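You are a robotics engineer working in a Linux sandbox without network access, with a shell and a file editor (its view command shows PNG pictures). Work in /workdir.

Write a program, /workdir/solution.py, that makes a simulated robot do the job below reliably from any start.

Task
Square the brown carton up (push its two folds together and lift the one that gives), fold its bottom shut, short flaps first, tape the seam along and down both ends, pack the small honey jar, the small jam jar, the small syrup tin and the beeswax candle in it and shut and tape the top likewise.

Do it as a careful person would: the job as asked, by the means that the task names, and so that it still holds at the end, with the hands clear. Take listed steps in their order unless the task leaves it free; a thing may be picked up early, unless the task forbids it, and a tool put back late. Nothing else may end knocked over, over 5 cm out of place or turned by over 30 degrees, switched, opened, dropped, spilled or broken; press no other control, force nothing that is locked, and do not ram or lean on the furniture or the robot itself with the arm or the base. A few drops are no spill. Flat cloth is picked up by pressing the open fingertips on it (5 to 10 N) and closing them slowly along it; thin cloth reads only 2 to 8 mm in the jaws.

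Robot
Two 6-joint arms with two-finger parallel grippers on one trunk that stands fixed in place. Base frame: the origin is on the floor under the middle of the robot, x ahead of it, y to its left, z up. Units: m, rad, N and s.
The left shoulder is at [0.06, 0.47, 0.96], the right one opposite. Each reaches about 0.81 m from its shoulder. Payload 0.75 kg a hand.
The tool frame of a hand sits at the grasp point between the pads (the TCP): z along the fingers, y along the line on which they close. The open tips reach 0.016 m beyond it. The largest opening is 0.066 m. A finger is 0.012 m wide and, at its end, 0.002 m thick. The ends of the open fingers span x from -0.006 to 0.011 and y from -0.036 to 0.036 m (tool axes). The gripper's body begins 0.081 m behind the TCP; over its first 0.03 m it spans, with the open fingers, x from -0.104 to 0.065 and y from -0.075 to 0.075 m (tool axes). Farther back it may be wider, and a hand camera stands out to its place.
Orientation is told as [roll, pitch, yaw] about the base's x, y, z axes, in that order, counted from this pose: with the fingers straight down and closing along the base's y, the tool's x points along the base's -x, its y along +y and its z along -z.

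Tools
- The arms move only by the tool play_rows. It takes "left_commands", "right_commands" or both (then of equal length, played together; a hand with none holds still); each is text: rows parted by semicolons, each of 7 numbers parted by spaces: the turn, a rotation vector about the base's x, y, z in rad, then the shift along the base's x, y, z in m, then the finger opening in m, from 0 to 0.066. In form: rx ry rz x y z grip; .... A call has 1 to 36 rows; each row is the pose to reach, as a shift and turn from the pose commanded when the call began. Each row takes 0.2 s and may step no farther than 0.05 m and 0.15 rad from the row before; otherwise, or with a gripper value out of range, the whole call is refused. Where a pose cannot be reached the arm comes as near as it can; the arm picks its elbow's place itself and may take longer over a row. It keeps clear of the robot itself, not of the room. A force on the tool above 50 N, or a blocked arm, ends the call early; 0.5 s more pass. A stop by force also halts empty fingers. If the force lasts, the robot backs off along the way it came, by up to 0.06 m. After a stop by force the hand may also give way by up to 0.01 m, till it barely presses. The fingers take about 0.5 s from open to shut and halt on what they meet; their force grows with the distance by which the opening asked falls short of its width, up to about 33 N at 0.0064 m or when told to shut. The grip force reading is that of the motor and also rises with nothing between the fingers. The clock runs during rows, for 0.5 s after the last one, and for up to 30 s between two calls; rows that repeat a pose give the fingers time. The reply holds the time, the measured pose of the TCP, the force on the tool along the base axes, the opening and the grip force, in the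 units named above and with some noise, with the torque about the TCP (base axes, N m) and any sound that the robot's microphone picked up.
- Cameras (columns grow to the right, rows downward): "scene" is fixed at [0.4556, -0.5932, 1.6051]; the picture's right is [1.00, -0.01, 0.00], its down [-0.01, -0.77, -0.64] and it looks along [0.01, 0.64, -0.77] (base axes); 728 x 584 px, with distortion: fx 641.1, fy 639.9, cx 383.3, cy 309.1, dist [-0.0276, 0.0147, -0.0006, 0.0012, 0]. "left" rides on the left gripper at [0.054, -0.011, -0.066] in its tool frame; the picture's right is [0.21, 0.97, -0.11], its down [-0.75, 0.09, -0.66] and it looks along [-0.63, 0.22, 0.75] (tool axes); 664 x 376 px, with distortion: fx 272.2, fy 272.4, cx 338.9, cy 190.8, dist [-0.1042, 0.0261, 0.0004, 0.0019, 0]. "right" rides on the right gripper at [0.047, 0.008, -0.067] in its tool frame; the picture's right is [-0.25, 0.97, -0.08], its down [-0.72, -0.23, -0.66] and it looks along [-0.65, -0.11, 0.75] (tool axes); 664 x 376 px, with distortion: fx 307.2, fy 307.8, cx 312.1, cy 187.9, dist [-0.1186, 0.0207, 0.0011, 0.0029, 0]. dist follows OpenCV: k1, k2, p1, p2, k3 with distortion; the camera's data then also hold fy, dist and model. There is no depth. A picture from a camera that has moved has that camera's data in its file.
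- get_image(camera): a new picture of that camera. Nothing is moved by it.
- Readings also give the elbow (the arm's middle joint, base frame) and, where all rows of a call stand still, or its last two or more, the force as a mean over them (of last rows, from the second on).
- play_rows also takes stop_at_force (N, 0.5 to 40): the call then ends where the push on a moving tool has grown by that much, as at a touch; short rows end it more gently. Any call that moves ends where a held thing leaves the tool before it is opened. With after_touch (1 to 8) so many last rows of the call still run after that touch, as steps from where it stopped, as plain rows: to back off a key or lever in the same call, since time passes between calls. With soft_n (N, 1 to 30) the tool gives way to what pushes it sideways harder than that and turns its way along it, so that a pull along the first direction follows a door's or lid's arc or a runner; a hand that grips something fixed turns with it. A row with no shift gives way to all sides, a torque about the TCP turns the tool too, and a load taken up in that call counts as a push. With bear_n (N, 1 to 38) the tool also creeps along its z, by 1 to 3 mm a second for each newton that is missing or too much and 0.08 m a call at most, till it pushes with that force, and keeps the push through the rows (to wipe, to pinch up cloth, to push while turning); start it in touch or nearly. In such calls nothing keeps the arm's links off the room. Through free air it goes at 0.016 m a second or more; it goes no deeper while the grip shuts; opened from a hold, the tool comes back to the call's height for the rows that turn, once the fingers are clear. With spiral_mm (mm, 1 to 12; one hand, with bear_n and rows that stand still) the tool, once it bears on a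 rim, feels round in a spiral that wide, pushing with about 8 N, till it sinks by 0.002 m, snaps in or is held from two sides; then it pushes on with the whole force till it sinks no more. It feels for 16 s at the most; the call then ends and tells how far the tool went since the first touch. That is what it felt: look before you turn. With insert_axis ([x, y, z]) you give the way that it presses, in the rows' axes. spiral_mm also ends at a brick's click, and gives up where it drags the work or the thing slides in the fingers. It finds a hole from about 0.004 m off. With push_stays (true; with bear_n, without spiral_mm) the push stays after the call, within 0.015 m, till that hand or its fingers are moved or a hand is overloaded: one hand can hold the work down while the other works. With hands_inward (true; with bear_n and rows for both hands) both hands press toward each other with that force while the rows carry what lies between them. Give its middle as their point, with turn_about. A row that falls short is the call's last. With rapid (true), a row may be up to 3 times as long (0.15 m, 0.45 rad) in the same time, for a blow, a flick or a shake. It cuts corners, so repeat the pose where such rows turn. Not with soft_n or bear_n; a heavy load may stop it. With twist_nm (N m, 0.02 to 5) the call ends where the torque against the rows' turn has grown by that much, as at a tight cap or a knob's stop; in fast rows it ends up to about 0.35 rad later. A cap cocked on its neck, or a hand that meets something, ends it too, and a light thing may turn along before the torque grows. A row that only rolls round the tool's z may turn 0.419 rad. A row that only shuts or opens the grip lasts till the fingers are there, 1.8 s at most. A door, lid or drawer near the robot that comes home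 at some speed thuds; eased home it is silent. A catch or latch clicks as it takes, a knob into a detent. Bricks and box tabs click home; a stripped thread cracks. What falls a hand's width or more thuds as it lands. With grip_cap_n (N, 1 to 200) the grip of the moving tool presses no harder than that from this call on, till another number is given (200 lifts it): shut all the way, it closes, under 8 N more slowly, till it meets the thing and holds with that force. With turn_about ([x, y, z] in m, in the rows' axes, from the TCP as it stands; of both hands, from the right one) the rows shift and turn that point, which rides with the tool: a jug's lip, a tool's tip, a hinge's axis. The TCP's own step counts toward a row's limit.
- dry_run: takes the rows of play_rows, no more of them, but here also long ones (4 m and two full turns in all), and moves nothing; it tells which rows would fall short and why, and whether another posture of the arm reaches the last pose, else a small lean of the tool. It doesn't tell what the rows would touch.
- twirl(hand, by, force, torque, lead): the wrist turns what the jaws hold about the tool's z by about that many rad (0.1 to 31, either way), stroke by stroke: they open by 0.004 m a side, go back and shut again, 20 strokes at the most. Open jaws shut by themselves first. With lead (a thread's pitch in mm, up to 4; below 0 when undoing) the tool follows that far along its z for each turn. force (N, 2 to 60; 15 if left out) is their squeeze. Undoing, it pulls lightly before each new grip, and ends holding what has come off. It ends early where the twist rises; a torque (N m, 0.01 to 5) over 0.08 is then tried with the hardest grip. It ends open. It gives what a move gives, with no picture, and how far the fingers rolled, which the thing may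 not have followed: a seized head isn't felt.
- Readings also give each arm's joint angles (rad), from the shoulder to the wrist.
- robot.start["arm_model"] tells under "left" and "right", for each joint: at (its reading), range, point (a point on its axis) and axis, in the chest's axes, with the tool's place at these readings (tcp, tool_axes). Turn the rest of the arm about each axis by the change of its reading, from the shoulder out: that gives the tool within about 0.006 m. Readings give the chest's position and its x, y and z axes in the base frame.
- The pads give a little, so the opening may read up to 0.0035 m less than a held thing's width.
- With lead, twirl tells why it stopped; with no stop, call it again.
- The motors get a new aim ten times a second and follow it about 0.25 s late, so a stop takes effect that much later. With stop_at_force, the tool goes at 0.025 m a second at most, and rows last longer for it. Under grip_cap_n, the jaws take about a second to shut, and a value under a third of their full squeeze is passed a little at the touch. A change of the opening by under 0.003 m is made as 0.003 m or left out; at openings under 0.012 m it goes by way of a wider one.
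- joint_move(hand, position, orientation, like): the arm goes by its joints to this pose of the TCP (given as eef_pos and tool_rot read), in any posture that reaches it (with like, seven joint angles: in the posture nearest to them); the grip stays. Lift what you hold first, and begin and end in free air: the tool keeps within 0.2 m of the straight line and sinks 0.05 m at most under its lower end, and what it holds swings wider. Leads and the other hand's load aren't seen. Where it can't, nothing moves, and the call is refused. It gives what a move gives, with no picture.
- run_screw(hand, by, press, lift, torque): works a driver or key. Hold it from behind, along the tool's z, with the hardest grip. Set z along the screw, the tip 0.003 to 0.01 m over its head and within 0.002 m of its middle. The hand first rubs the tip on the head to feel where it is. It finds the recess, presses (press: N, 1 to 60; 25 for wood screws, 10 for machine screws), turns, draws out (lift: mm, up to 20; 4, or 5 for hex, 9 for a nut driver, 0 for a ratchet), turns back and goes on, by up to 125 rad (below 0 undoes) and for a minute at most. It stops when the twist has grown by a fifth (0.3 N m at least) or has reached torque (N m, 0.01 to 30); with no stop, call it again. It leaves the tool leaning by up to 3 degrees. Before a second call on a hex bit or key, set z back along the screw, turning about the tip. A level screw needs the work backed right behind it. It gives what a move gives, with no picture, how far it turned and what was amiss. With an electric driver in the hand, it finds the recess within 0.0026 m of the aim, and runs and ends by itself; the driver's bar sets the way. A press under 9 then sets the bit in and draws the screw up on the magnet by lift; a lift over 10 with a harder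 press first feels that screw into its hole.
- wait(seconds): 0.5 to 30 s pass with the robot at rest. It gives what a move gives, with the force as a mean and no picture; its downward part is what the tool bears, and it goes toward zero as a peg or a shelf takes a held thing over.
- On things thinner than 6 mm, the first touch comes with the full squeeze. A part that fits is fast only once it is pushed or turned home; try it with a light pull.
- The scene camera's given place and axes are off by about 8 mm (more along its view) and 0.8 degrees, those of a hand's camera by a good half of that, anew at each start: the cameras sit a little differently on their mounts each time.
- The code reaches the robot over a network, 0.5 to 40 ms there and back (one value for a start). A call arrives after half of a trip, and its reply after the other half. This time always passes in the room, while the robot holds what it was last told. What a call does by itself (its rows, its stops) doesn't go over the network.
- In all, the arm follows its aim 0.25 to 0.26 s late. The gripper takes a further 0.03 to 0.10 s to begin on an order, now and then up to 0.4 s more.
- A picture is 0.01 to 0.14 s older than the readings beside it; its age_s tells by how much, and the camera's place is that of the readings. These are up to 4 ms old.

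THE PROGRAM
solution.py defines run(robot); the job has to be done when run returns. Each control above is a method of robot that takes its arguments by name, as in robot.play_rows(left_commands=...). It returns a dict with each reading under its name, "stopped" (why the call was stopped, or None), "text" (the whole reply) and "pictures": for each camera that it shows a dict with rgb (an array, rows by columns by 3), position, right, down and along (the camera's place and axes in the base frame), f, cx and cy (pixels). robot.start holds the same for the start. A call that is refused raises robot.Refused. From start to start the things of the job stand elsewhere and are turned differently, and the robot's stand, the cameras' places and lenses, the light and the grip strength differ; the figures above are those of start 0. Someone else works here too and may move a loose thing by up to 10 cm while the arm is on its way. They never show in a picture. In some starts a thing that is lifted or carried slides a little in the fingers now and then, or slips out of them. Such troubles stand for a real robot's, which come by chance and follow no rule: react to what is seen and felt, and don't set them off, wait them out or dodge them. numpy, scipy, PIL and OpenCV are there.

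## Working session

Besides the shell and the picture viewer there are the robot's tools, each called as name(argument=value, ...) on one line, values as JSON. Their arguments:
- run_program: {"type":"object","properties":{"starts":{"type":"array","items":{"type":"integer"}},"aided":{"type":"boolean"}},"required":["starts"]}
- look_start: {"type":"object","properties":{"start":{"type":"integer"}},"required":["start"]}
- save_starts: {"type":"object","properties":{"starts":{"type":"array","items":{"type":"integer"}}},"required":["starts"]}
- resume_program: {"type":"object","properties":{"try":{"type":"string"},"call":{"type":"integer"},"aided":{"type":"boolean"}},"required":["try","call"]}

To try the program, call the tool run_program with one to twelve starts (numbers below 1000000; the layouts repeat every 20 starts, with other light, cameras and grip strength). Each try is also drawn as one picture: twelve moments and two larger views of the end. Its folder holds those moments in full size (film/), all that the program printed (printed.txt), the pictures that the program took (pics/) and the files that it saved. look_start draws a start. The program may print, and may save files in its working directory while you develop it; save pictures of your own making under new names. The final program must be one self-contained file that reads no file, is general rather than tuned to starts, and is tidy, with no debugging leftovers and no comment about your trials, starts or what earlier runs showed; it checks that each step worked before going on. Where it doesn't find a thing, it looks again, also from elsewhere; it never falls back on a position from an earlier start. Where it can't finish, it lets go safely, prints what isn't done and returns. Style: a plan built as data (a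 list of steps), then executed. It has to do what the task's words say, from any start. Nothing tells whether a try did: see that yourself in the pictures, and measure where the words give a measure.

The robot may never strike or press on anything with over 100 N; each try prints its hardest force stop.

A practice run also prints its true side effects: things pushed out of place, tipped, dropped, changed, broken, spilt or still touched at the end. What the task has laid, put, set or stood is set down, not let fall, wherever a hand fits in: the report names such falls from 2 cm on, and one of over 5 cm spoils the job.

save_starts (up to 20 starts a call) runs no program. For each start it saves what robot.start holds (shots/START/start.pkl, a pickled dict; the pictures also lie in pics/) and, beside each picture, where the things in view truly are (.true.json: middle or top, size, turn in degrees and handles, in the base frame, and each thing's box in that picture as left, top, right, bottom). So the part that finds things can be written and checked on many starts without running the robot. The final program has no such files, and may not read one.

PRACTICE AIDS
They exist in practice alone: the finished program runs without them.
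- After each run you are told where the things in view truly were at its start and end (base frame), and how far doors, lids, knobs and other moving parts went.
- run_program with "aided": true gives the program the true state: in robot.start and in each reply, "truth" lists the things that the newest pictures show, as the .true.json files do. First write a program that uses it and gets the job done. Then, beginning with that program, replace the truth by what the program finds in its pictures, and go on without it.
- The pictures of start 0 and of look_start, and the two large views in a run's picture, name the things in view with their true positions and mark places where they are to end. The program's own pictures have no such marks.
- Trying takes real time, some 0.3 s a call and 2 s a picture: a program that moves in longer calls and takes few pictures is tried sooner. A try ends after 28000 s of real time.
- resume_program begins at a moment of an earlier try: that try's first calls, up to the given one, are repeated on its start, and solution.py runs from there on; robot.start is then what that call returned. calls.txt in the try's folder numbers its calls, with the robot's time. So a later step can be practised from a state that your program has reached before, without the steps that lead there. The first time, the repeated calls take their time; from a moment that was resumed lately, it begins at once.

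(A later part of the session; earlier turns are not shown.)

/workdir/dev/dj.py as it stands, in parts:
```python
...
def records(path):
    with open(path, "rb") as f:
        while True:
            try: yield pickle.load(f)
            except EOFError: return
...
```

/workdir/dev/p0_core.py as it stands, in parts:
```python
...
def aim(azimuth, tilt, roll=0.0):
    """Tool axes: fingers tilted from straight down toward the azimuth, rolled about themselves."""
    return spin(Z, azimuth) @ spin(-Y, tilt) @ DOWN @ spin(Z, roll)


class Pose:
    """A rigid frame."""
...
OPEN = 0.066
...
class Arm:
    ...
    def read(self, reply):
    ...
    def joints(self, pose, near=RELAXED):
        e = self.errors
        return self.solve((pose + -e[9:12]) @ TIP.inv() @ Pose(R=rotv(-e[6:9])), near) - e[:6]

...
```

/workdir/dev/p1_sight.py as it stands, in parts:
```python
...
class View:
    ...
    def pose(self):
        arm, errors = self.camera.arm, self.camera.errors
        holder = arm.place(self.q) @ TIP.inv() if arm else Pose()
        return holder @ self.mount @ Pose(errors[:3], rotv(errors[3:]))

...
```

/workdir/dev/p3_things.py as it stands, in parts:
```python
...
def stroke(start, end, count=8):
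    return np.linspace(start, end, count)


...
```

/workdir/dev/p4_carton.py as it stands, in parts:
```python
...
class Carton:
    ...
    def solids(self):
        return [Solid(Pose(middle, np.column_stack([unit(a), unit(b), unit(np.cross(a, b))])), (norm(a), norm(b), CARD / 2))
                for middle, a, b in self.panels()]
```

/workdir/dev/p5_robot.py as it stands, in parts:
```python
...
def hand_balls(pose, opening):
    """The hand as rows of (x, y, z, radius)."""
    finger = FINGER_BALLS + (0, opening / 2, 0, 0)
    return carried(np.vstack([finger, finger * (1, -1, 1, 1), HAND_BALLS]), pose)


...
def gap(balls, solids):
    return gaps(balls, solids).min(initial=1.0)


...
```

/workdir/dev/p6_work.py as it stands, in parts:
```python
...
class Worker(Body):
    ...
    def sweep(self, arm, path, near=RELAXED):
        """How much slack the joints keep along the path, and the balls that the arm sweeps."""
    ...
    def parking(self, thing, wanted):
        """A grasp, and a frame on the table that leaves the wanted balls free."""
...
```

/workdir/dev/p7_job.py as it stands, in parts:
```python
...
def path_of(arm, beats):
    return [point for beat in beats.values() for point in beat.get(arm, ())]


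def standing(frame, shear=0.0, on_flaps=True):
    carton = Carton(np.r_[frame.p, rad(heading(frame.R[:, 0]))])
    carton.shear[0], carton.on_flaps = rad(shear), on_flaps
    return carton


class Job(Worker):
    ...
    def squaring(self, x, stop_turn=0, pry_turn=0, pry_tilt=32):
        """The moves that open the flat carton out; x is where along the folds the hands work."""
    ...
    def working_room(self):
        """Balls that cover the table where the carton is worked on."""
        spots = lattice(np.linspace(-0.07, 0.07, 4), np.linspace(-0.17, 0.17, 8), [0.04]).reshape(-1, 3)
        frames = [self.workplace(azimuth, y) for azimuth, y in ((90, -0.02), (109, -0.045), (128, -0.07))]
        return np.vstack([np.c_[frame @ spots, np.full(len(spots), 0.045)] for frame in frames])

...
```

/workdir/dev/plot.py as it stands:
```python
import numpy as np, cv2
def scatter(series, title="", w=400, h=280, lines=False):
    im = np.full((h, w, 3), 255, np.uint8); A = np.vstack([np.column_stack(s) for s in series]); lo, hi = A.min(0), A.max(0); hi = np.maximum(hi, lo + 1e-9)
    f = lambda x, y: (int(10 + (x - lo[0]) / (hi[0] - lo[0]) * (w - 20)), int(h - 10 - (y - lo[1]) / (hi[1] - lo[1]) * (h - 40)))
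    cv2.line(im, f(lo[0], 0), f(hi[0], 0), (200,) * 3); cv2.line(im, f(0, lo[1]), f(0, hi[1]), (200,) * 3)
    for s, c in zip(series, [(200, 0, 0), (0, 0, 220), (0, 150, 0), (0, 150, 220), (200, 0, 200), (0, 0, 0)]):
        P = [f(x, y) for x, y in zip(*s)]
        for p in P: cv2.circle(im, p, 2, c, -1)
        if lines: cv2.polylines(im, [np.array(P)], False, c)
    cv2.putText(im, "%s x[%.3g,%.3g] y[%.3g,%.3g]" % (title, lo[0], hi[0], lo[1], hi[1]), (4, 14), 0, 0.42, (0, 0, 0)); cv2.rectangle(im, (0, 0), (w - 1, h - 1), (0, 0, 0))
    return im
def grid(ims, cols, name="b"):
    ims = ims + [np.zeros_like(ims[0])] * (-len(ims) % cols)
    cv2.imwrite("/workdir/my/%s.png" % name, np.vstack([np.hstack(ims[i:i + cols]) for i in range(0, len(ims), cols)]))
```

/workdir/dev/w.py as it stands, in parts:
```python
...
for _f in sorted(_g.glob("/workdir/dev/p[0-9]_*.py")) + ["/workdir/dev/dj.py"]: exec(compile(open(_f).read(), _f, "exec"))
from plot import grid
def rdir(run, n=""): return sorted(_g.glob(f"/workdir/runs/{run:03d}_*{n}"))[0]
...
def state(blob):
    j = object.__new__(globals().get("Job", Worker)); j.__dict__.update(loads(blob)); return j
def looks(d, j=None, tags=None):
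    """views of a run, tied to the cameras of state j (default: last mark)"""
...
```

```bash
cd /workdir; dev/nt 68 - 24 31
```

```text
== 068_start24
(2,4,3) (69,119) True ta0.87/640(1,-1,1) ho0.85/327(1,-1) ja0.80/252(0,0) sy1.05/448(0,0,3) ca0.98/173(1,-1)
MARK survey call 58 t=66.4
easiest <lambda> (0, -12, 58) 0.2
easiest <lambda> (0,) 0.1
again 2 True ho0.88/56(0,-1)
picked honey jar right w0.050 score 0.88
again 2 True sy1.14/63(-1,0,1)
picked syrup tin left w0.035 score 1.14
again 2 True ca1.24/79(1,-1)
picked candle right w0.045 score 1.24
MARK parked call 92 t=130.2
down L(-1,126,3) e(-3,0,-2) F(0,0,-5) R(6,-268,29) e(-1,0,-3) F(-2,0,-5) lw=2
touch L(1,122,5) e(1,1,0) F(-3,1,-2) R(4,-262,28) e(-1,-1,-3) F(-9,-7,3) lw=2
touch L(1,122,5) e(2,5,-1) F(-4,4,0) R(5,-261,28) e(2,-5,-5) F(-9,-9,4) lw=2
touch L(1,122,6) e(9,28,-6) F(-7,26,5) R(6,-261,27) e(13,-26,-12) F(-12,-31,7) lw=2
crack L(-4,96,16) e(2,3,1) F(-1,3,-2) R(-9,-227,88) e(2,-5,-6) F(-2,-5,-6) lw=2
lift L(2,114,13) e(3,1,4) F(6,-1,-2) R(-1,-182,157) e(0,1,-2) F(-11,-9,0) lw=2
radius 0.1507407050413728
TROUBLE neither fold gives
== 068_start31
(4,-1,1) (70,120) True ta0.83/625(1,0,0) ho0.77/356(0,0) ja0.69/314(-1,0) sy1.05/390(2,0,0) ca1.08/285(0,0)
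MARK survey call 58 t=66.6
easiest <lambda> (0, 0, 32) 0.1
easiest <lambda> (0,) 0.0
again 2 True ho0.87/55(0,0)
picked honey jar right w0.052 score 0.87
TEXT 68 stopped in row 2 (right hand): the force on the tool passed its limit at 53 N (the readings are from after the stop); the commanded pose is now the measured one
TROUBLE the move was stopped (stopped in row 2 (right hand): the force on the tool passed its limit at 53 N (the readings are from after the stop); the commanded pose is 
```

```bash
cd /workdir; dev/nt 68 square_up 28; ls runs/068_start28 runs/068_start28/film
```

```text
== 068_start28
MARK square_up call 97 t=147.2
guess (0,17,0) yaw-1 sh-24/-24 fl(0,0,0,0)/(0,0,0,0) dz-1
easiest tipping (20, -0.06, 90) 0.0
pinch 0.0026 R(153,-85,78) e(-2,0,0) F(0,0,1) lw=65
tipped L(-116,177,94) e(0,0,0) F(5,-6,1) R(81,-85,116) e(2,0,3) F(-13,-9,-2) ft=2 lw=42
guess (-26,-24,0) yaw2 sh-24/-46 fl(0,0,0,0)/(1,0,0,0) dz2
MARK stand_up call 108 t=165.8
guess (-26,-24,0) yaw2 sh-24/-46 fl(0,0,0,0)/(1,0,0,0) dz2
bend L(37,96,102) e(7,7,1) F(-12,14,-1) R(91,-50,113) e(11,-9,0) F(11,-2,11) kt=2 ft=2 lb=26 lw=90
guess (-5,8,0) yaw-2 sh0/1 fl(0,0,0,0)/(0,26,0,0) dz1
bend L(41,77,79) e(10,-5,40) F(7,-1,28) R(83,-44,111) e(0,0,-1) F(9,6,8) kb=-3 kt=2 fb=-5 lb=59 lw=85
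guess (11,0,0) yaw-8 sh0/-5 fl(0,0,0,0)/(-3,59,-5,0) dz-1
bend L(45,98,67) e(10,-9,60) F(-19,16,26) R(83,-46,111) e(-2,5,0) F(-6,-2,0) kt=4 fb=-3 lb=56 lw=85
guess (8,2,0) yaw-8 sh0/-4 fl(0,0,0,0)/(-1,56,-3,0) dz-1
bend L(45,98,66) e(7,-19,68) F(4,-8,43) R(83,-46,111) e(-5,11,2) F(10,14,7) kt=4 fb=-3 lb=56 lw=85
guess (8,2,0) yaw-8 sh0/-4 fl(0,0,0,0)/(0,56,-3,0) dz-1
MARK fold_first call 131 t=185.1
pinch 0.0024 L(90,72,62) e(3,2,2) F(-18,16,2) kt=2 fb=-2 lb=68 lw=87
dragged L(89,69,63) e(2,-1,3) F(2,-12,2) R(-331,-212,163) e(-1,0,-1) F(6,-2,4) fb=-2 lb=67 lw=87
guess (-1,1,0) yaw-0 sh0/-3 fl(0,87,0,0)/(0,67,-2,0) dz-0
easiest short (0, 45, 0.015) 0.0
bend L(89,70,63) e(2,0,2) F(3,-14,3) R(16,-72,66) e(3,8,25) F(4,1,22) lb=67 lw=87 rb=76
guess (1,0,0) yaw0 sh0/-3 fl(0,87,0,0)/(-2,67,-2,76) dz-1
far 45 L(87,72,74) e(7,2,16) F(8,25,17) R(16,-77,64) e(3,2,23) F(0,-1,20) kb=12 lb=77 lw=90 rb=78
guess (4,7,0) yaw-3 sh0/0 fl(0,87,0,0)/(12,77,-1,78) dz-1
easiest near (27, 38) 0.0
let go L(78,139,86) e(-5,-1,7) F(-3,-7,4) R(-89,-21,115) e(1,-1,0) F(-8,0,-4) kb=4 lb=61 lw=90 rb=45
easiest far (-103, 38) 0.0
bend L(99,22,63) e(54,-4,26) F(20,2,26) R(-91,-25,113) e(-1,-5,-3) F(-14,-4,-1) lb=45 lw=86 rb=45
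guess (-2,57,0) yaw8 sh0/-4 fl(25,87,0,87)/(-1,45,-1,45) dz5
pressed L(99,23,64) e(54,-21,63) F(19,-8,36) R(-91,-25,113) e(-1,-5,-3) F(-14,-2,-1) lb=45 lw=86 rb=45
bend L(126,29,59) e(81,-14,59) F(27,-2,35) R(-61,-27,109) e(-6,-6,2) F(-31,-7,7) kt=16 lb=45 lw=85 rb=45
guess (-30,54,0) yaw6 sh0/-4 fl(25,87,0,87)/(-2,45,-2,45) dz2
TEXT 165 stopped in row 4 (left hand): the arm was blocked; the commanded pose is now the measured one
TROUBLE the move was stopped (stopped in row 4 (left hand): the arm was blocked; the commanded pose is now the measured one)
runs/068_start28:
calls.txt
film
film.png
looks.pkl
marks.pkl
notes.txt
pics
printed.txt
solution.py
truth.pkl

runs/068_start28/film:
00_0s.png
01_9s.png
02_31s.png
03_56s.png
04_94s.png
05_113s.png
06_138s.png
07_161s.png
08_179s.png
09_195s.png
10_223s.png
11_231s.png
```

```bash
cd /workdir; ls runs/068_start28/pics | tail -48 | tr '\n' ' '; echo; ls runs/068_start24/pics | tail -4 | tr '\n' ' '; ls runs/068_start24/film runs/068_start31/film | tr '\n' ' '; tail -12 runs/068_start31/calls.txt | cut -c1-400
```

```text
137_left.json 137_left.png 138_right.json 138_right.png 139_scene.json 139_scene.png 141_left.json 141_left.png 142_right.json 142_right.png 143_scene.json 143_scene.png 145_left.json 145_left.png 146_right.json 146_right.png 147_scene.json 147_scene.png 155_left.json 155_left.png 156_right.json 156_right.png 157_scene.json 157_scene.png 161_left.json 161_left.png 162_right.json 162_right.png 163_scene.json 163_scene.png 165_left.json 165_left.png 166_right.json 166_right.png 167_scene.json 167_scene.png 176_left.json 176_left.png 177_right.json 177_right.png 178_scene.json 178_scene.png 181_left.json 181_left.png 182_right.json 182_right.png 183_scene.json 183_scene.png 
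123_right.json 123_right.png 124_scene.json 124_scene.png runs/068_start24/film: 00_0s.png 01_9s.png 02_14s.png 03_31s.png 04_46s.png 05_63s.png 06_94s.png 07_103s.png 08_119s.png 09_125s.png 10_152s.png 11_152s.png  runs/068_start31/film: 00_0s.png 01_4s.png 02_9s.png 03_14s.png 04_14s.png 05_30s.png 06_37s.png 07_56s.png 08_63s.png 09_90s.png 10_95s.png 11_99s.png 57 66.6 s play_rows
58 66.6 s get_image
59 89.7 s play_rows
60 89.7 s get_image
61 89.7 s get_image
62 90.9 s play_rows
63 94.3 s play_rows
64 95.3 s play_rows
65 96.6 s play_rows
66 97.6 s play_rows
67 98.3 s play_rows
68 99.2 s play_rows
```

```bash
cd /workdir; cat dev/mont.py | head -20; python3 dev/mont.py a 3 560 runs/068_start28/pics/137_left.png runs/068_start28/pics/141_left.png runs/068_start28/pics/142_right.png runs/068_start28/film/08_179s.png runs/068_start31/film/11_99s.png runs/068_start24/film/10_152s.png
```

```text
import sys, cv2, numpy as np
out, cols, w = sys.argv[1], int(sys.argv[2]), int(sys.argv[3])
ims = []
for f in sys.argv[4:]:
    f, _, crop = f.partition(":")
    im = cv2.imread(f)
    if crop:
        a, b, c, d = map(int, crop.split(",")); im = im[b:d, a:c]
    im = cv2.resize(im, (w, int(im.shape[0] * w / im.shape[1])), interpolation=cv2.INTER_AREA if w < im.shape[1] else cv2.INTER_CUBIC)
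    cv2.putText(im, f.split("/")[-1][:-4], (4, 14), 0, 0.5, (0, 255, 255), 1)
    ims.append(im)
rows = []
for i in range(0, len(ims), cols):
    r = ims[i:i + cols]; h = max(x.shape[0] for x in r)
    r = [np.pad(x, ((0, h - x.shape[0]), (0, 0), (0, 0))) for x in r] + [np.zeros((h, w, 3), np.uint8)] * (cols - len(r))
    rows.append(np.hstack(r))
cv2.imwrite("/workdir/my/" + out + ".png", np.vstack(rows))
```

View /workdir/my/a.png

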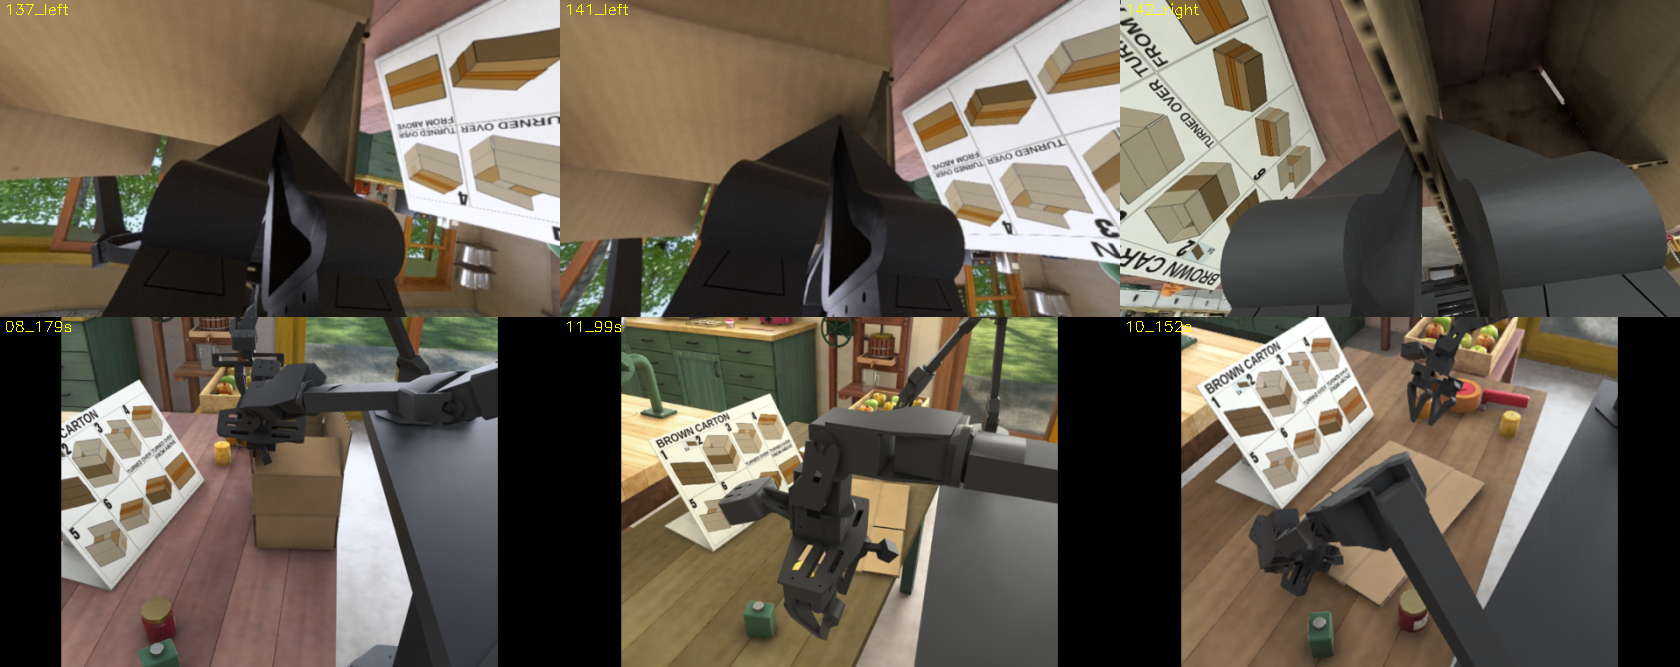

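```bash
cd /workdir; dev/nt 67 - | tail -24; cat runs/068_start31/printed.txt | cut -c1-300 | head; cat > /tmp/t.py <<'E'
exec(open("/workdir/dev/w.py").read())
def note(*a): pass
d = rdir(68, 31); R = list(records(d + "/looks.pkl")); j = state(R[-1]["state"])
for t in (*j.items, j.gun, j.flat): print(t.name, t.place)
print(j.right.pose.p, j.right.q)
beats = j.squaring(0, 0, 0, 32)
W = np.vstack([j.sweep(arm, path_of(arm, beats))[1] for arm in j.arms] + [j.working_room(), np.c_[j.flat.frame @ stroke((-0.12, 0.12, 0.02), (0.12, 0.12, 0.02), 16), [0.02] * 16]])
arm, grip, w, F = j.parking(j.items[0], W); print(F.p, arm.joints(F @ grip), (F @ grip).R[:, 2])
E
python3 /tmp/t.py; python3 dev/mont.py a 2 700 runs/068_start31/film.png
```

```text
pinch 0.0024 L(86,88,98) e(-1,0,-3) F(-14,11,0) lb=89 lw=88
dragged L(86,88,98) e(-1,0,-2) F(1,-12,0) R(-331,-212,164) e(-1,-1,1) F(6,-3,5) lb=79 lw=88
guess (3,-1,0) yaw0 sh0/-2 fl(0,87,0,0)/(0,79,0,0) dz-1
easiest short (-15, 45, 0.02) 0.2
bend L(85,87,99) e(-1,1,-3) F(3,-3,-2) R(20,-98,101) e(1,-10,0) F(14,-9,2) lb=79 lw=88 rb=24
guess (4,-2,0) yaw1 sh0/-2 fl(0,87,0,0)/(0,79,0,24) dz-1
bend L(84,89,98) e(-2,0,-2) F(1,-12,-1) R(18,-77,42) e(1,3,5) F(2,1,8) lb=79 lw=88 rb=107
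guess (5,-2,0) yaw0 sh0/-2 fl(0,87,0,0)/(0,79,0,107) dz-1
far 16 L(72,89,98) e(-1,1,-1) F(1,-2,2) R(18,-77,42) e(1,3,5) F(4,1,8) kb=13 lb=79 lw=88 rb=108
guess (5,-2,0) yaw-0 sh0/-2 fl(0,87,0,0)/(13,79,0,108) dz-1
far 48 L(51,87,94) e(1,-1,11) F(3,12,7) R(18,-77,41) e(1,3,4) F(2,1,7) kb=30 fb=-2 lb=80 lw=87 rb=109
guess (15,-1,0) yaw-0 sh0/-2 fl(0,87,0,0)/(30,81,-2,109) dz-1
easiest near (27, 38) 0.0
bend L(56,87,86) e(12,-1,3) F(5,5,4) R(-57,-33,108) e(-2,-2,1) F(-14,-2,1) kb=42 fb=9 lb=85 lw=88 rb=88
guess (-20,15,0) yaw-14 sh0/-2 fl(48,87,0,87)/(42,85,9,88) dz-1
bend L(76,89,84) e(26,1,0) F(10,1,1) R(-29,-34,48) e(-3,-4,2) F(-11,-3,13) kb=50 lb=86 lw=88 rb=89
guess (-53,28,0) yaw-21 sh0/-2 fl(48,87,0,87)/(50,86,2,89) dz1
at far L(61,29,118) e(1,-1,2) F(-1,-2,6) R(-27,-33,41) e(-2,-3,-5) F(-4,-1,1) kb=26 lb=81 lw=88 rb=88
guess (-53,36,0) yaw-30 sh0/-2 fl(28,90,90,90)/(26,81,0,88) dz-1
bend L(3,26,72) e(1,-7,27) F(0,-11,22) R(-27,-33,41) e(-2,-3,-5) F(-3,-1,2) kb=27 lb=80 lw=88 rb=88
guess (-52,36,0) yaw-30 sh0/-2 fl(28,90,90,90)/(27,80,0,88) dz-1
free L(1,27,70) e(-1,-6,25) F(-1,-7,17) R(-56,-47,99) e(-1,-1,-2) F(9,1,-2) kb=30 kt=2 lb=81 lw=88 rb=88
guess (-55,36,0) yaw-30 sh0/-2 fl(90,90,90,90)/(30,81,0,88) dz-0
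MARK fold_rest call 84 t=233.3
TROUBLE square_up the move was stopped (stopped in row 2 (right hand): the force on the tool passed its limit at 53 N (the readings are from after the stop); the commanded pose is now the measured one) [1341, 1269, 1224, 1041]Traceback (most recent call last):
  File "/tmp/t.py", line 1, in <module>
    exec(open("/workdir/dev/w.py").read())
    ~~~~^^^^^^^^^^^^^^^^^^^^^^^^^^^^^^^^^^
  File "<string>", line 4, in <module>
ModuleNotFoundError: No module named 'plot'
```

```bash
cd /workdir/dev; sed -i 's/^from plot import grid/sys.path.insert(0, "\/workdir\/dev"); from plot import grid/' w.py; python3 /tmp/t.py; python3 mont.py a 3 560 ../runs/068_start31/film/09_90s.png ../runs/068_start31/film/10_95s.png $(ls ../runs/068_start31/pics/*.png | tail -2); python3 -c "
import cv2; im=cv2.imread('/workdir/runs/068_start31/film.png'); print(im.shape); h=im.shape[0]; a=cv2.imread('/workdir/my/a.png'); b=im[int(h*0.58):]; b=cv2.resize(b,(a.shape[1],int(b.shape[0]*a.shape[1]/b.shape[1]))); import numpy as np; cv2.imwrite('/workdir/my/a.png',np.vstack([a[:317],b]))"
```

```text
honey jar [ 0.369 -0.357  0.745 -0.   ]
jam jar [ 0.64  -0.387  0.746  0.   ]
syrup tin [0.479 0.289 0.745 0.132]
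candle [ 0.441  0.156  0.746 -0.   ]
tape gun [ 0.388 -0.532  0.746  6.105]
flat carton [ 0.385 -0.038  0.745  0.077]
[ 0.368 -0.376  0.853] [ 0.136  0.073  2.205  0.33   0.864 -1.596]
[ 0.32  -0.405  0.745] [ 0.057  0.172  2.453  0.485  0.567 -1.883] [ 0.     0.259 -0.966]
(1000, 1280, 3)
```

View /workdir/my/a.png

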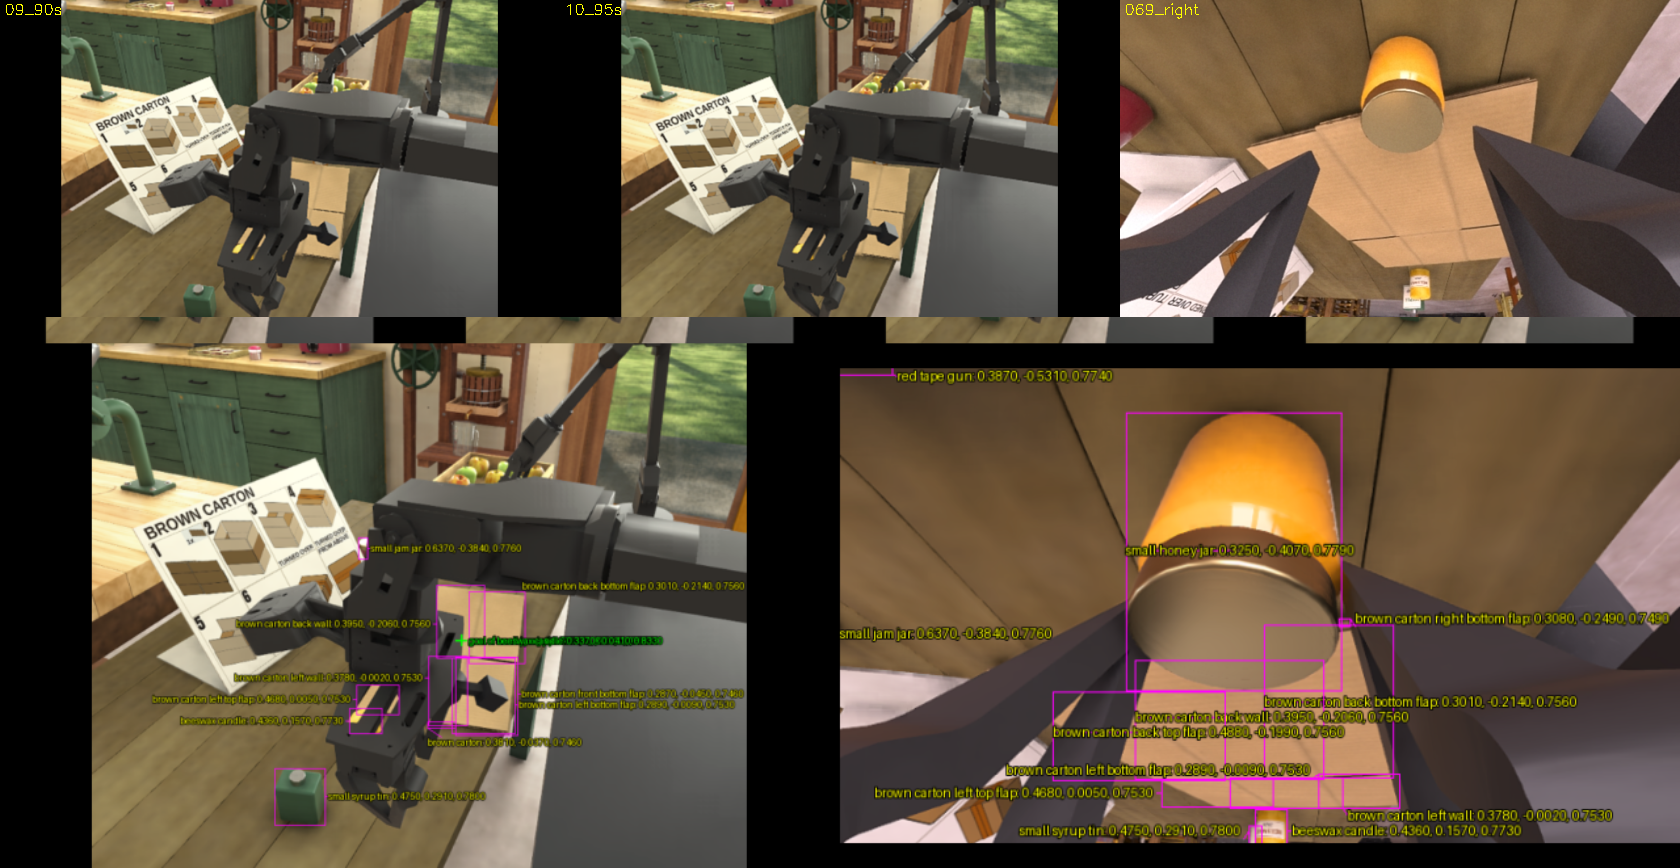

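```bash
cd /workdir/dev
cat > /tmp/t.py <<'E'
exec(open("/workdir/dev/w.py").read())
C = standing(Pose(), 0, False); S = C.solids(); F = C.frame
for tipz in (0.038, 0.05):
    print("tip over item foot", tipz, " cell = best gap mm / azimuth (carton frame, 0=far,90=left) / tilt / roll")
    for y in (0.015, -0.01, -0.035, -0.05, -0.065, -0.085):
        row = []
        for x in (0, 0.015, 0.028, 0.04, 0.055):
            best = max((gap(np.vstack([hand_balls(F @ Pose((x, y, -0.0435 + tipz + h), aim(az, t, r)), 0.06) for h in (0, 0.02, 0.04, 0.06)]), S), az, t, r) for az in range(-180, 180, 15) for t in (0, 10, 20, 30, 40) for r in (0, 180))
            row.append("%3d/%4d/%2d/%3d" % (best[0] * 1000, *best[1:]))
        print("%6.3f" % y, *row, sep="   ")
E
python3 /tmp/t.py
```

```text
tip over item foot 0.038  cell = best gap mm / azimuth (carton frame, 0=far,90=left) / tilt / roll
 0.015    11/-120/ 0/  0    14/  45/20/  0    15/  45/30/  0    10/  45/30/  0     6/  45/40/  0
-0.010    11/-120/ 0/180    14/  45/20/  0    15/ -45/30/  0    10/  45/30/  0     5/ -45/40/  0
-0.035    11/-120/ 0/180    14/ -45/20/  0    15/ -45/30/  0    10/ -45/30/  0     6/ -45/40/  0
-0.050    10/  60/ 0/  0    14/ -45/20/  0    15/ -45/30/  0    10/ -45/30/  0     6/ -45/40/  0
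-0.065     9/ -90/30/180     9/ -75/30/180    15/ -45/30/  0    10/ -45/30/  0     6/ -45/40/  0
-0.085     9/ -90/30/180     9/ -75/30/180    12/ -60/30/180     9/ -60/40/180     6/ -45/40/  0
tip over item foot 0.05  cell = best gap mm / azimuth (carton frame, 0=far,90=left) / tilt / roll
 0.015    12/ 135/10/  0    16/  45/20/  0    17/  45/30/  0    16/  45/30/  0     6/  45/40/  0
-0.010    12/ 135/10/  0    16/  45/20/  0    17/ -45/30/  0    16/ -45/30/  0     6/ -45/40/  0
-0.035    12/ 135/10/  0    16/ -45/20/  0    17/ -45/30/  0    16/ -45/30/  0     6/ -45/40/  0
-0.050    10/  60/ 0/  0    16/ -45/20/  0    17/ -45/30/  0    16/ -45/30/  0     6/ -45/40/  0
-0.065     9/ -90/30/180     9/ -75/30/180    17/ -45/30/  0    16/ -45/30/  0     6/ -45/40/  0
-0.085     9/ -90/30/180     9/ -75/30/180    12/ -60/30/180     9/ -60/40/180     6/ -45/40/  0
```

```bash
cd /workdir/dev; ls old | tr '\n' ' '; cat gun.py c3.py | cut -c1-220; tail -62 ../runs/049_*/solution.py | cut -c1-230
```

```text
a3.py a4.py a5.py a6.py b1.py b2.py b3.py b4.py b5.py b6.py b7.py b8.py b9.py e1.py e10.py e11.py e12.py e13.py e14.py e15.py e16.py e17.py e18.py e19.py e2.py e20.py e21.py e22.py e23.py e24.py e25.py e26.py e27.py e3.py e30.py e31.py e4.py e5.py e6.py e7.py e8.py e9.py f1.py ROLLER = vec(0.1415, -0.0505, 0)
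def grab(b, tilt=10, at=-0.062):
    L, R = b.arms
    b.move({R: [(Pose((0.45, -0.45, 0.95), aim(-30, 0)), OPEN)]}, by_joints=True); b.pic("right"); b.move({R: [OPEN]})
    g = tdict(b.reply).get("red tape gun", dict(centre=[0.522, -0.478, 0.77], yaw=-63)); G = Pose(g["centre"], spin(Z, g["yaw"]))
    H = Pose((at, -0.0168 - 0.004, 0), aim(0, tilt, 180)) @ TIP
    b.move({R: [(G @ H + Z * 0.07, 0.05)]}, by_joints=True); b.move({R: [G @ H + Z * 0.058]})
    b.move({R: [R.goal + Z * -0.058]}); b.move({R: [0.0] * 4}); print("width", R.width)
    held = R.pose.inv() @ G
    b.keep["held"] = (held.p, held.R); b.keep["G"] = (G.p, G.R)
    b.move({R: [R.goal + Z * 0.15]}, step=0.02)
    return held
def gunsay(b, tag):
    R = b.right; G = R.pose @ Pose(*b.keep["held"]); g = tdict(b.reply).get("red tape gun")
    s = ""
    if g: s = "slip c%s h%s" % (ints(G.inv() @ g["centre"] * 1000), ints((G.inv() @ g["handles"][0] - vec(-.094, -.0168, 0)) * 1000) if "handles" in g else "")
    print(tag, "roller", ints(b.F.inv() @ (G @ ROLLER) * 1000), "e", ints((G @ ROLLER - R.goal @ Pose(*b.keep["held"]) @ ROLLER) @ b.F.R * 1000), "F", ints(R.force @ b.F.R), s, " ".join(w for w in angles(b.reply, b.F).sp
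def nose(travel, lean):
    """gun axes: nose down, going along the azimuth travel, handle leading by lean"""
    return spin(Z, travel) @ spin(Y, lean) @ np.column_stack([-Z, -X, Y])
def regrip(b):
    """correct held by the truth (translation only)"""
    R = b.right; held = Pose(*b.keep["held"]); g = tdict(b.reply).get("red tape gun")
    G = R.pose @ held; dc = G.inv() @ g["centre"]; dh = G.inv() @ g["handles"][0] - vec(-.094, -.0168, 0)
    if norm(dc) > 0.04: return held
    w = np.cross(X, (dc - dh)) / 0.094
    held = held @ Pose(dc, rotv(w)); b.keep["held"] = (held.p, held.R); print("regrip", ints(dc * 1000), ints(np.degrees(w)))
    return held
exec(open("lm.py").read())
for n in map(int, sys.argv[1:] or range(20)):
    j = layout(n); t = time.time(); c, x, sk = j.best_squaring(); b = j.rehearse(list(j.squaring(x, sk).values()))
    print(n, "%.1f" % c, x, sk, b is not None and [t.name[:3] for t in j.in_the_way(b)], "W %.3f %.3f" % (j.workplace(128, -0.07).p[0], j.workplace(90, 0).p[0]), "gun", ["%.2f" % g[0] for g in j.grasps(j.gun)], "%.2f" % 
    for cam in ("scene", "left", "right"):
        if all(k + " wall" in T for k in ("left", "right", "back")): break
        T.update(tdict(b.robot.get_image(camera=cam)))
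    l, r, k = (np.array(T[n + " wall"]["centre"]) for n in ("left", "right", "back"))
    c = (l + r) / 2; ey = unit((l - r) * [1, 1, 0]); ey *= np.sign(ey[1]); u = unit((k - c) * [1, 1, 0]); u *= np.sign(u[0])
    return Pose(c, np.column_stack([np.cross(ey, Z), ey, Z])), u
ROLLER = vec(0.1415, -0.0505, 0)
def grab(b, tilt=10, at=-0.062):
    L, R = b.arms
    b.move({R: [(Pose((0.45, -0.45, 0.95), aim(-30, 0)), OPEN)]}, by_joints=True); b.pic("right"); b.move({R: [OPEN]})
    g = tdict(b.reply).get("red tape gun", dict(centre=[0.522, -0.478, 0.77], yaw=-63)); G = Pose(g["centre"], spin(Z, g["yaw"]))
    H = Pose((at, -0.0168 - 0.004, 0), aim(0, tilt, 180)) @ TIP
    b.move({R: [(G @ H + Z * 0.07, 0.05)]}, by_joints=True); b.move({R: [G @ H + Z * 0.058]})
    b.move({R: [R.goal + Z * -0.058]}); b.move({R: [0.0] * 4}); print("width", R.width)
    held = R.pose.inv() @ G
    b.keep["held"] = (held.p, held.R); b.keep["G"] = (G.p, G.R)
    b.move({R: [R.goal + Z * 0.15]}, step=0.02)
    return held
def gunsay(b, tag):
    R = b.right; G = R.pose @ Pose(*b.keep["held"]); g = tdict(b.reply).get("red tape gun")
    s = ""
    if g: s = "slip c%s h%s" % (ints(G.inv() @ g["centre"] * 1000), ints((G.inv() @ g["handles"][0] - vec(-.094, -.0168, 0)) * 1000) if "handles" in g else "")
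    print(tag, "roller", ints(b.F.inv() @ (G @ ROLLER) * 1000), "e", ints((G @ ROLLER - R.goal @ Pose(*b.keep["held"]) @ ROLLER) @ b.F.R * 1000), "F", ints(R.force @ b.F.R), s, " ".join(w for w in angles(b.reply, b.F).split() if w
def nose(travel, lean):
    """gun axes: nose down, going along the azimuth travel, handle leading by lean"""
    return spin(Z, travel) @ spin(Y, lean) @ np.column_stack([-Z, -X, Y])
def regrip(b):
    """correct held by the truth (translation only)"""
    R = b.right; held = Pose(*b.keep["held"]); g = tdict(b.reply).get("red tape gun")
    G = R.pose @ held; dc = G.inv() @ g["centre"]; dh = G.inv() @ g["handles"][0] - vec(-.094, -.0168, 0)
    w = np.cross(X, (dc - dh)) / 0.094
    held = held @ Pose(dc, rotv(w)); b.keep["held"] = (held.p, held.R); print("regrip", ints(dc * 1000), ints(np.degrees(w)))
    return held
def run(robot):
    b = Dev(robot); L, R = b.arms
    C = b.F; held = regrip(b); roller = held @ ROLLER; ey = C.R[:, 1]
    b.say("carton", [])
    G = lambda y, z, lean, x=0.0: C @ Pose((x, y, z), nose(90, lean)) @ Pose(-ROLLER) @ held.inv()
    P = lambda y, z, lean, f: R.pressing(G(y, z, lean), f, roller)
    H = lambda y, z: C @ Pose((0.003, y, z), aim(-90, 45, 0))
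    K = lambda y, z, x=0.02: C @ Pose((x, y, z), aim(-125, 55, 0))
    b.move({L: [L.pressing(H(0.02, 0.004), -Z * 22)]}, step=0.01); b.say("hold", [L])
    b.move({R: [G(-0.15, -0.045, -35)]})
    for f in (2, 4, 6, 8, 10, 12):
        b.move({R: [P(-0.136, -0.045, -35, ey * f)]}, step=0.01); gunsay(b, "f%d" % f)
        if "heard" in b.reply["text"]: break
    b.move({R: [P(-0.136, -0.012, -35, ey * (f + 1))]}, step=0.005); gunsay(b, "up")
    b.move({R: [G(-0.145, -0.005, -35), G(-0.135, 0.025, -20), G(-0.112, 0.025, 0), P(-0.112, 0.012, 0, -Z * 9)]}, step=0.01); gunsay(b, "top")
    b.move({R: [P(-0.04, 0.012, 0, -Z * 9)]}, step=0.008); gunsay(b, "top"); b.pic("scene", "left")
    b.move({L: [H(0.02, 0.004), H(0.03, 0.04), C @ Pose((0.15, 0.1, 0.06), aim(-120, 50, 0))]}); b.say("free", [])
    b.move({R: [P(0.03, 0.012, 20, -Z * 9), P(0.112, 0.012, 50, -Z * 9)]}, step=0.008); gunsay(b, "top"); b.pic("scene", "left")
    b.move({R: [G(0.112, 0.025, 50), G(0.135, 0.022, 60), G(0.148, 0.0, 65), G(0.145, -0.015, 65)]}, step=0.01); gunsay(b, "over")
    b.move({L: [(K(0.0, 0.04, 0.15), 0.0), K(0.0, 0.03), K(0, 0.004), L.pressing(K(0, 0.004), -Z * 22)]}); b.say("hold", [L])
    for f in (2, 4, 6, 8, 10, 12):
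        b.move({R: [P(0.136, -0.015, 65, -ey * f)]}, step=0.01); gunsay(b, "f%d" % f)
        if "heard" in b.reply["text"]: break
    b.move({R: [P(0.136, -0.05, 65, -ey * (f + 1))]}, step=0.005); gunsay(b, "down"); b.mark("down")
    b.move({R: [G(0.16, -0.05, 60), G(0.17, -0.04, 30)]}, step=0.01); gunsay(b, "cut")
    b.move({R: [G(0.17, 0.06, 30, -0.02)]}, step=0.01); gunsay(b, "cut")
    b.move({L: [K(0, 0.004), K(0.0, 0.04), K(0.0, 0.04, 0.15)]})
    b.move({R: [G(0.0, 0.08, 0, -0.08)]}, step=0.02); gunsay(b, "cut")
    b.move({L: [C @ Pose((0.15, 0.22, 0.04), aim(-130, 60, 0)), (C @ Pose((0.12, 0.24, -0.02), aim(-130, 60, 0)), OPEN)]}); b.pic("scene", "left")
```

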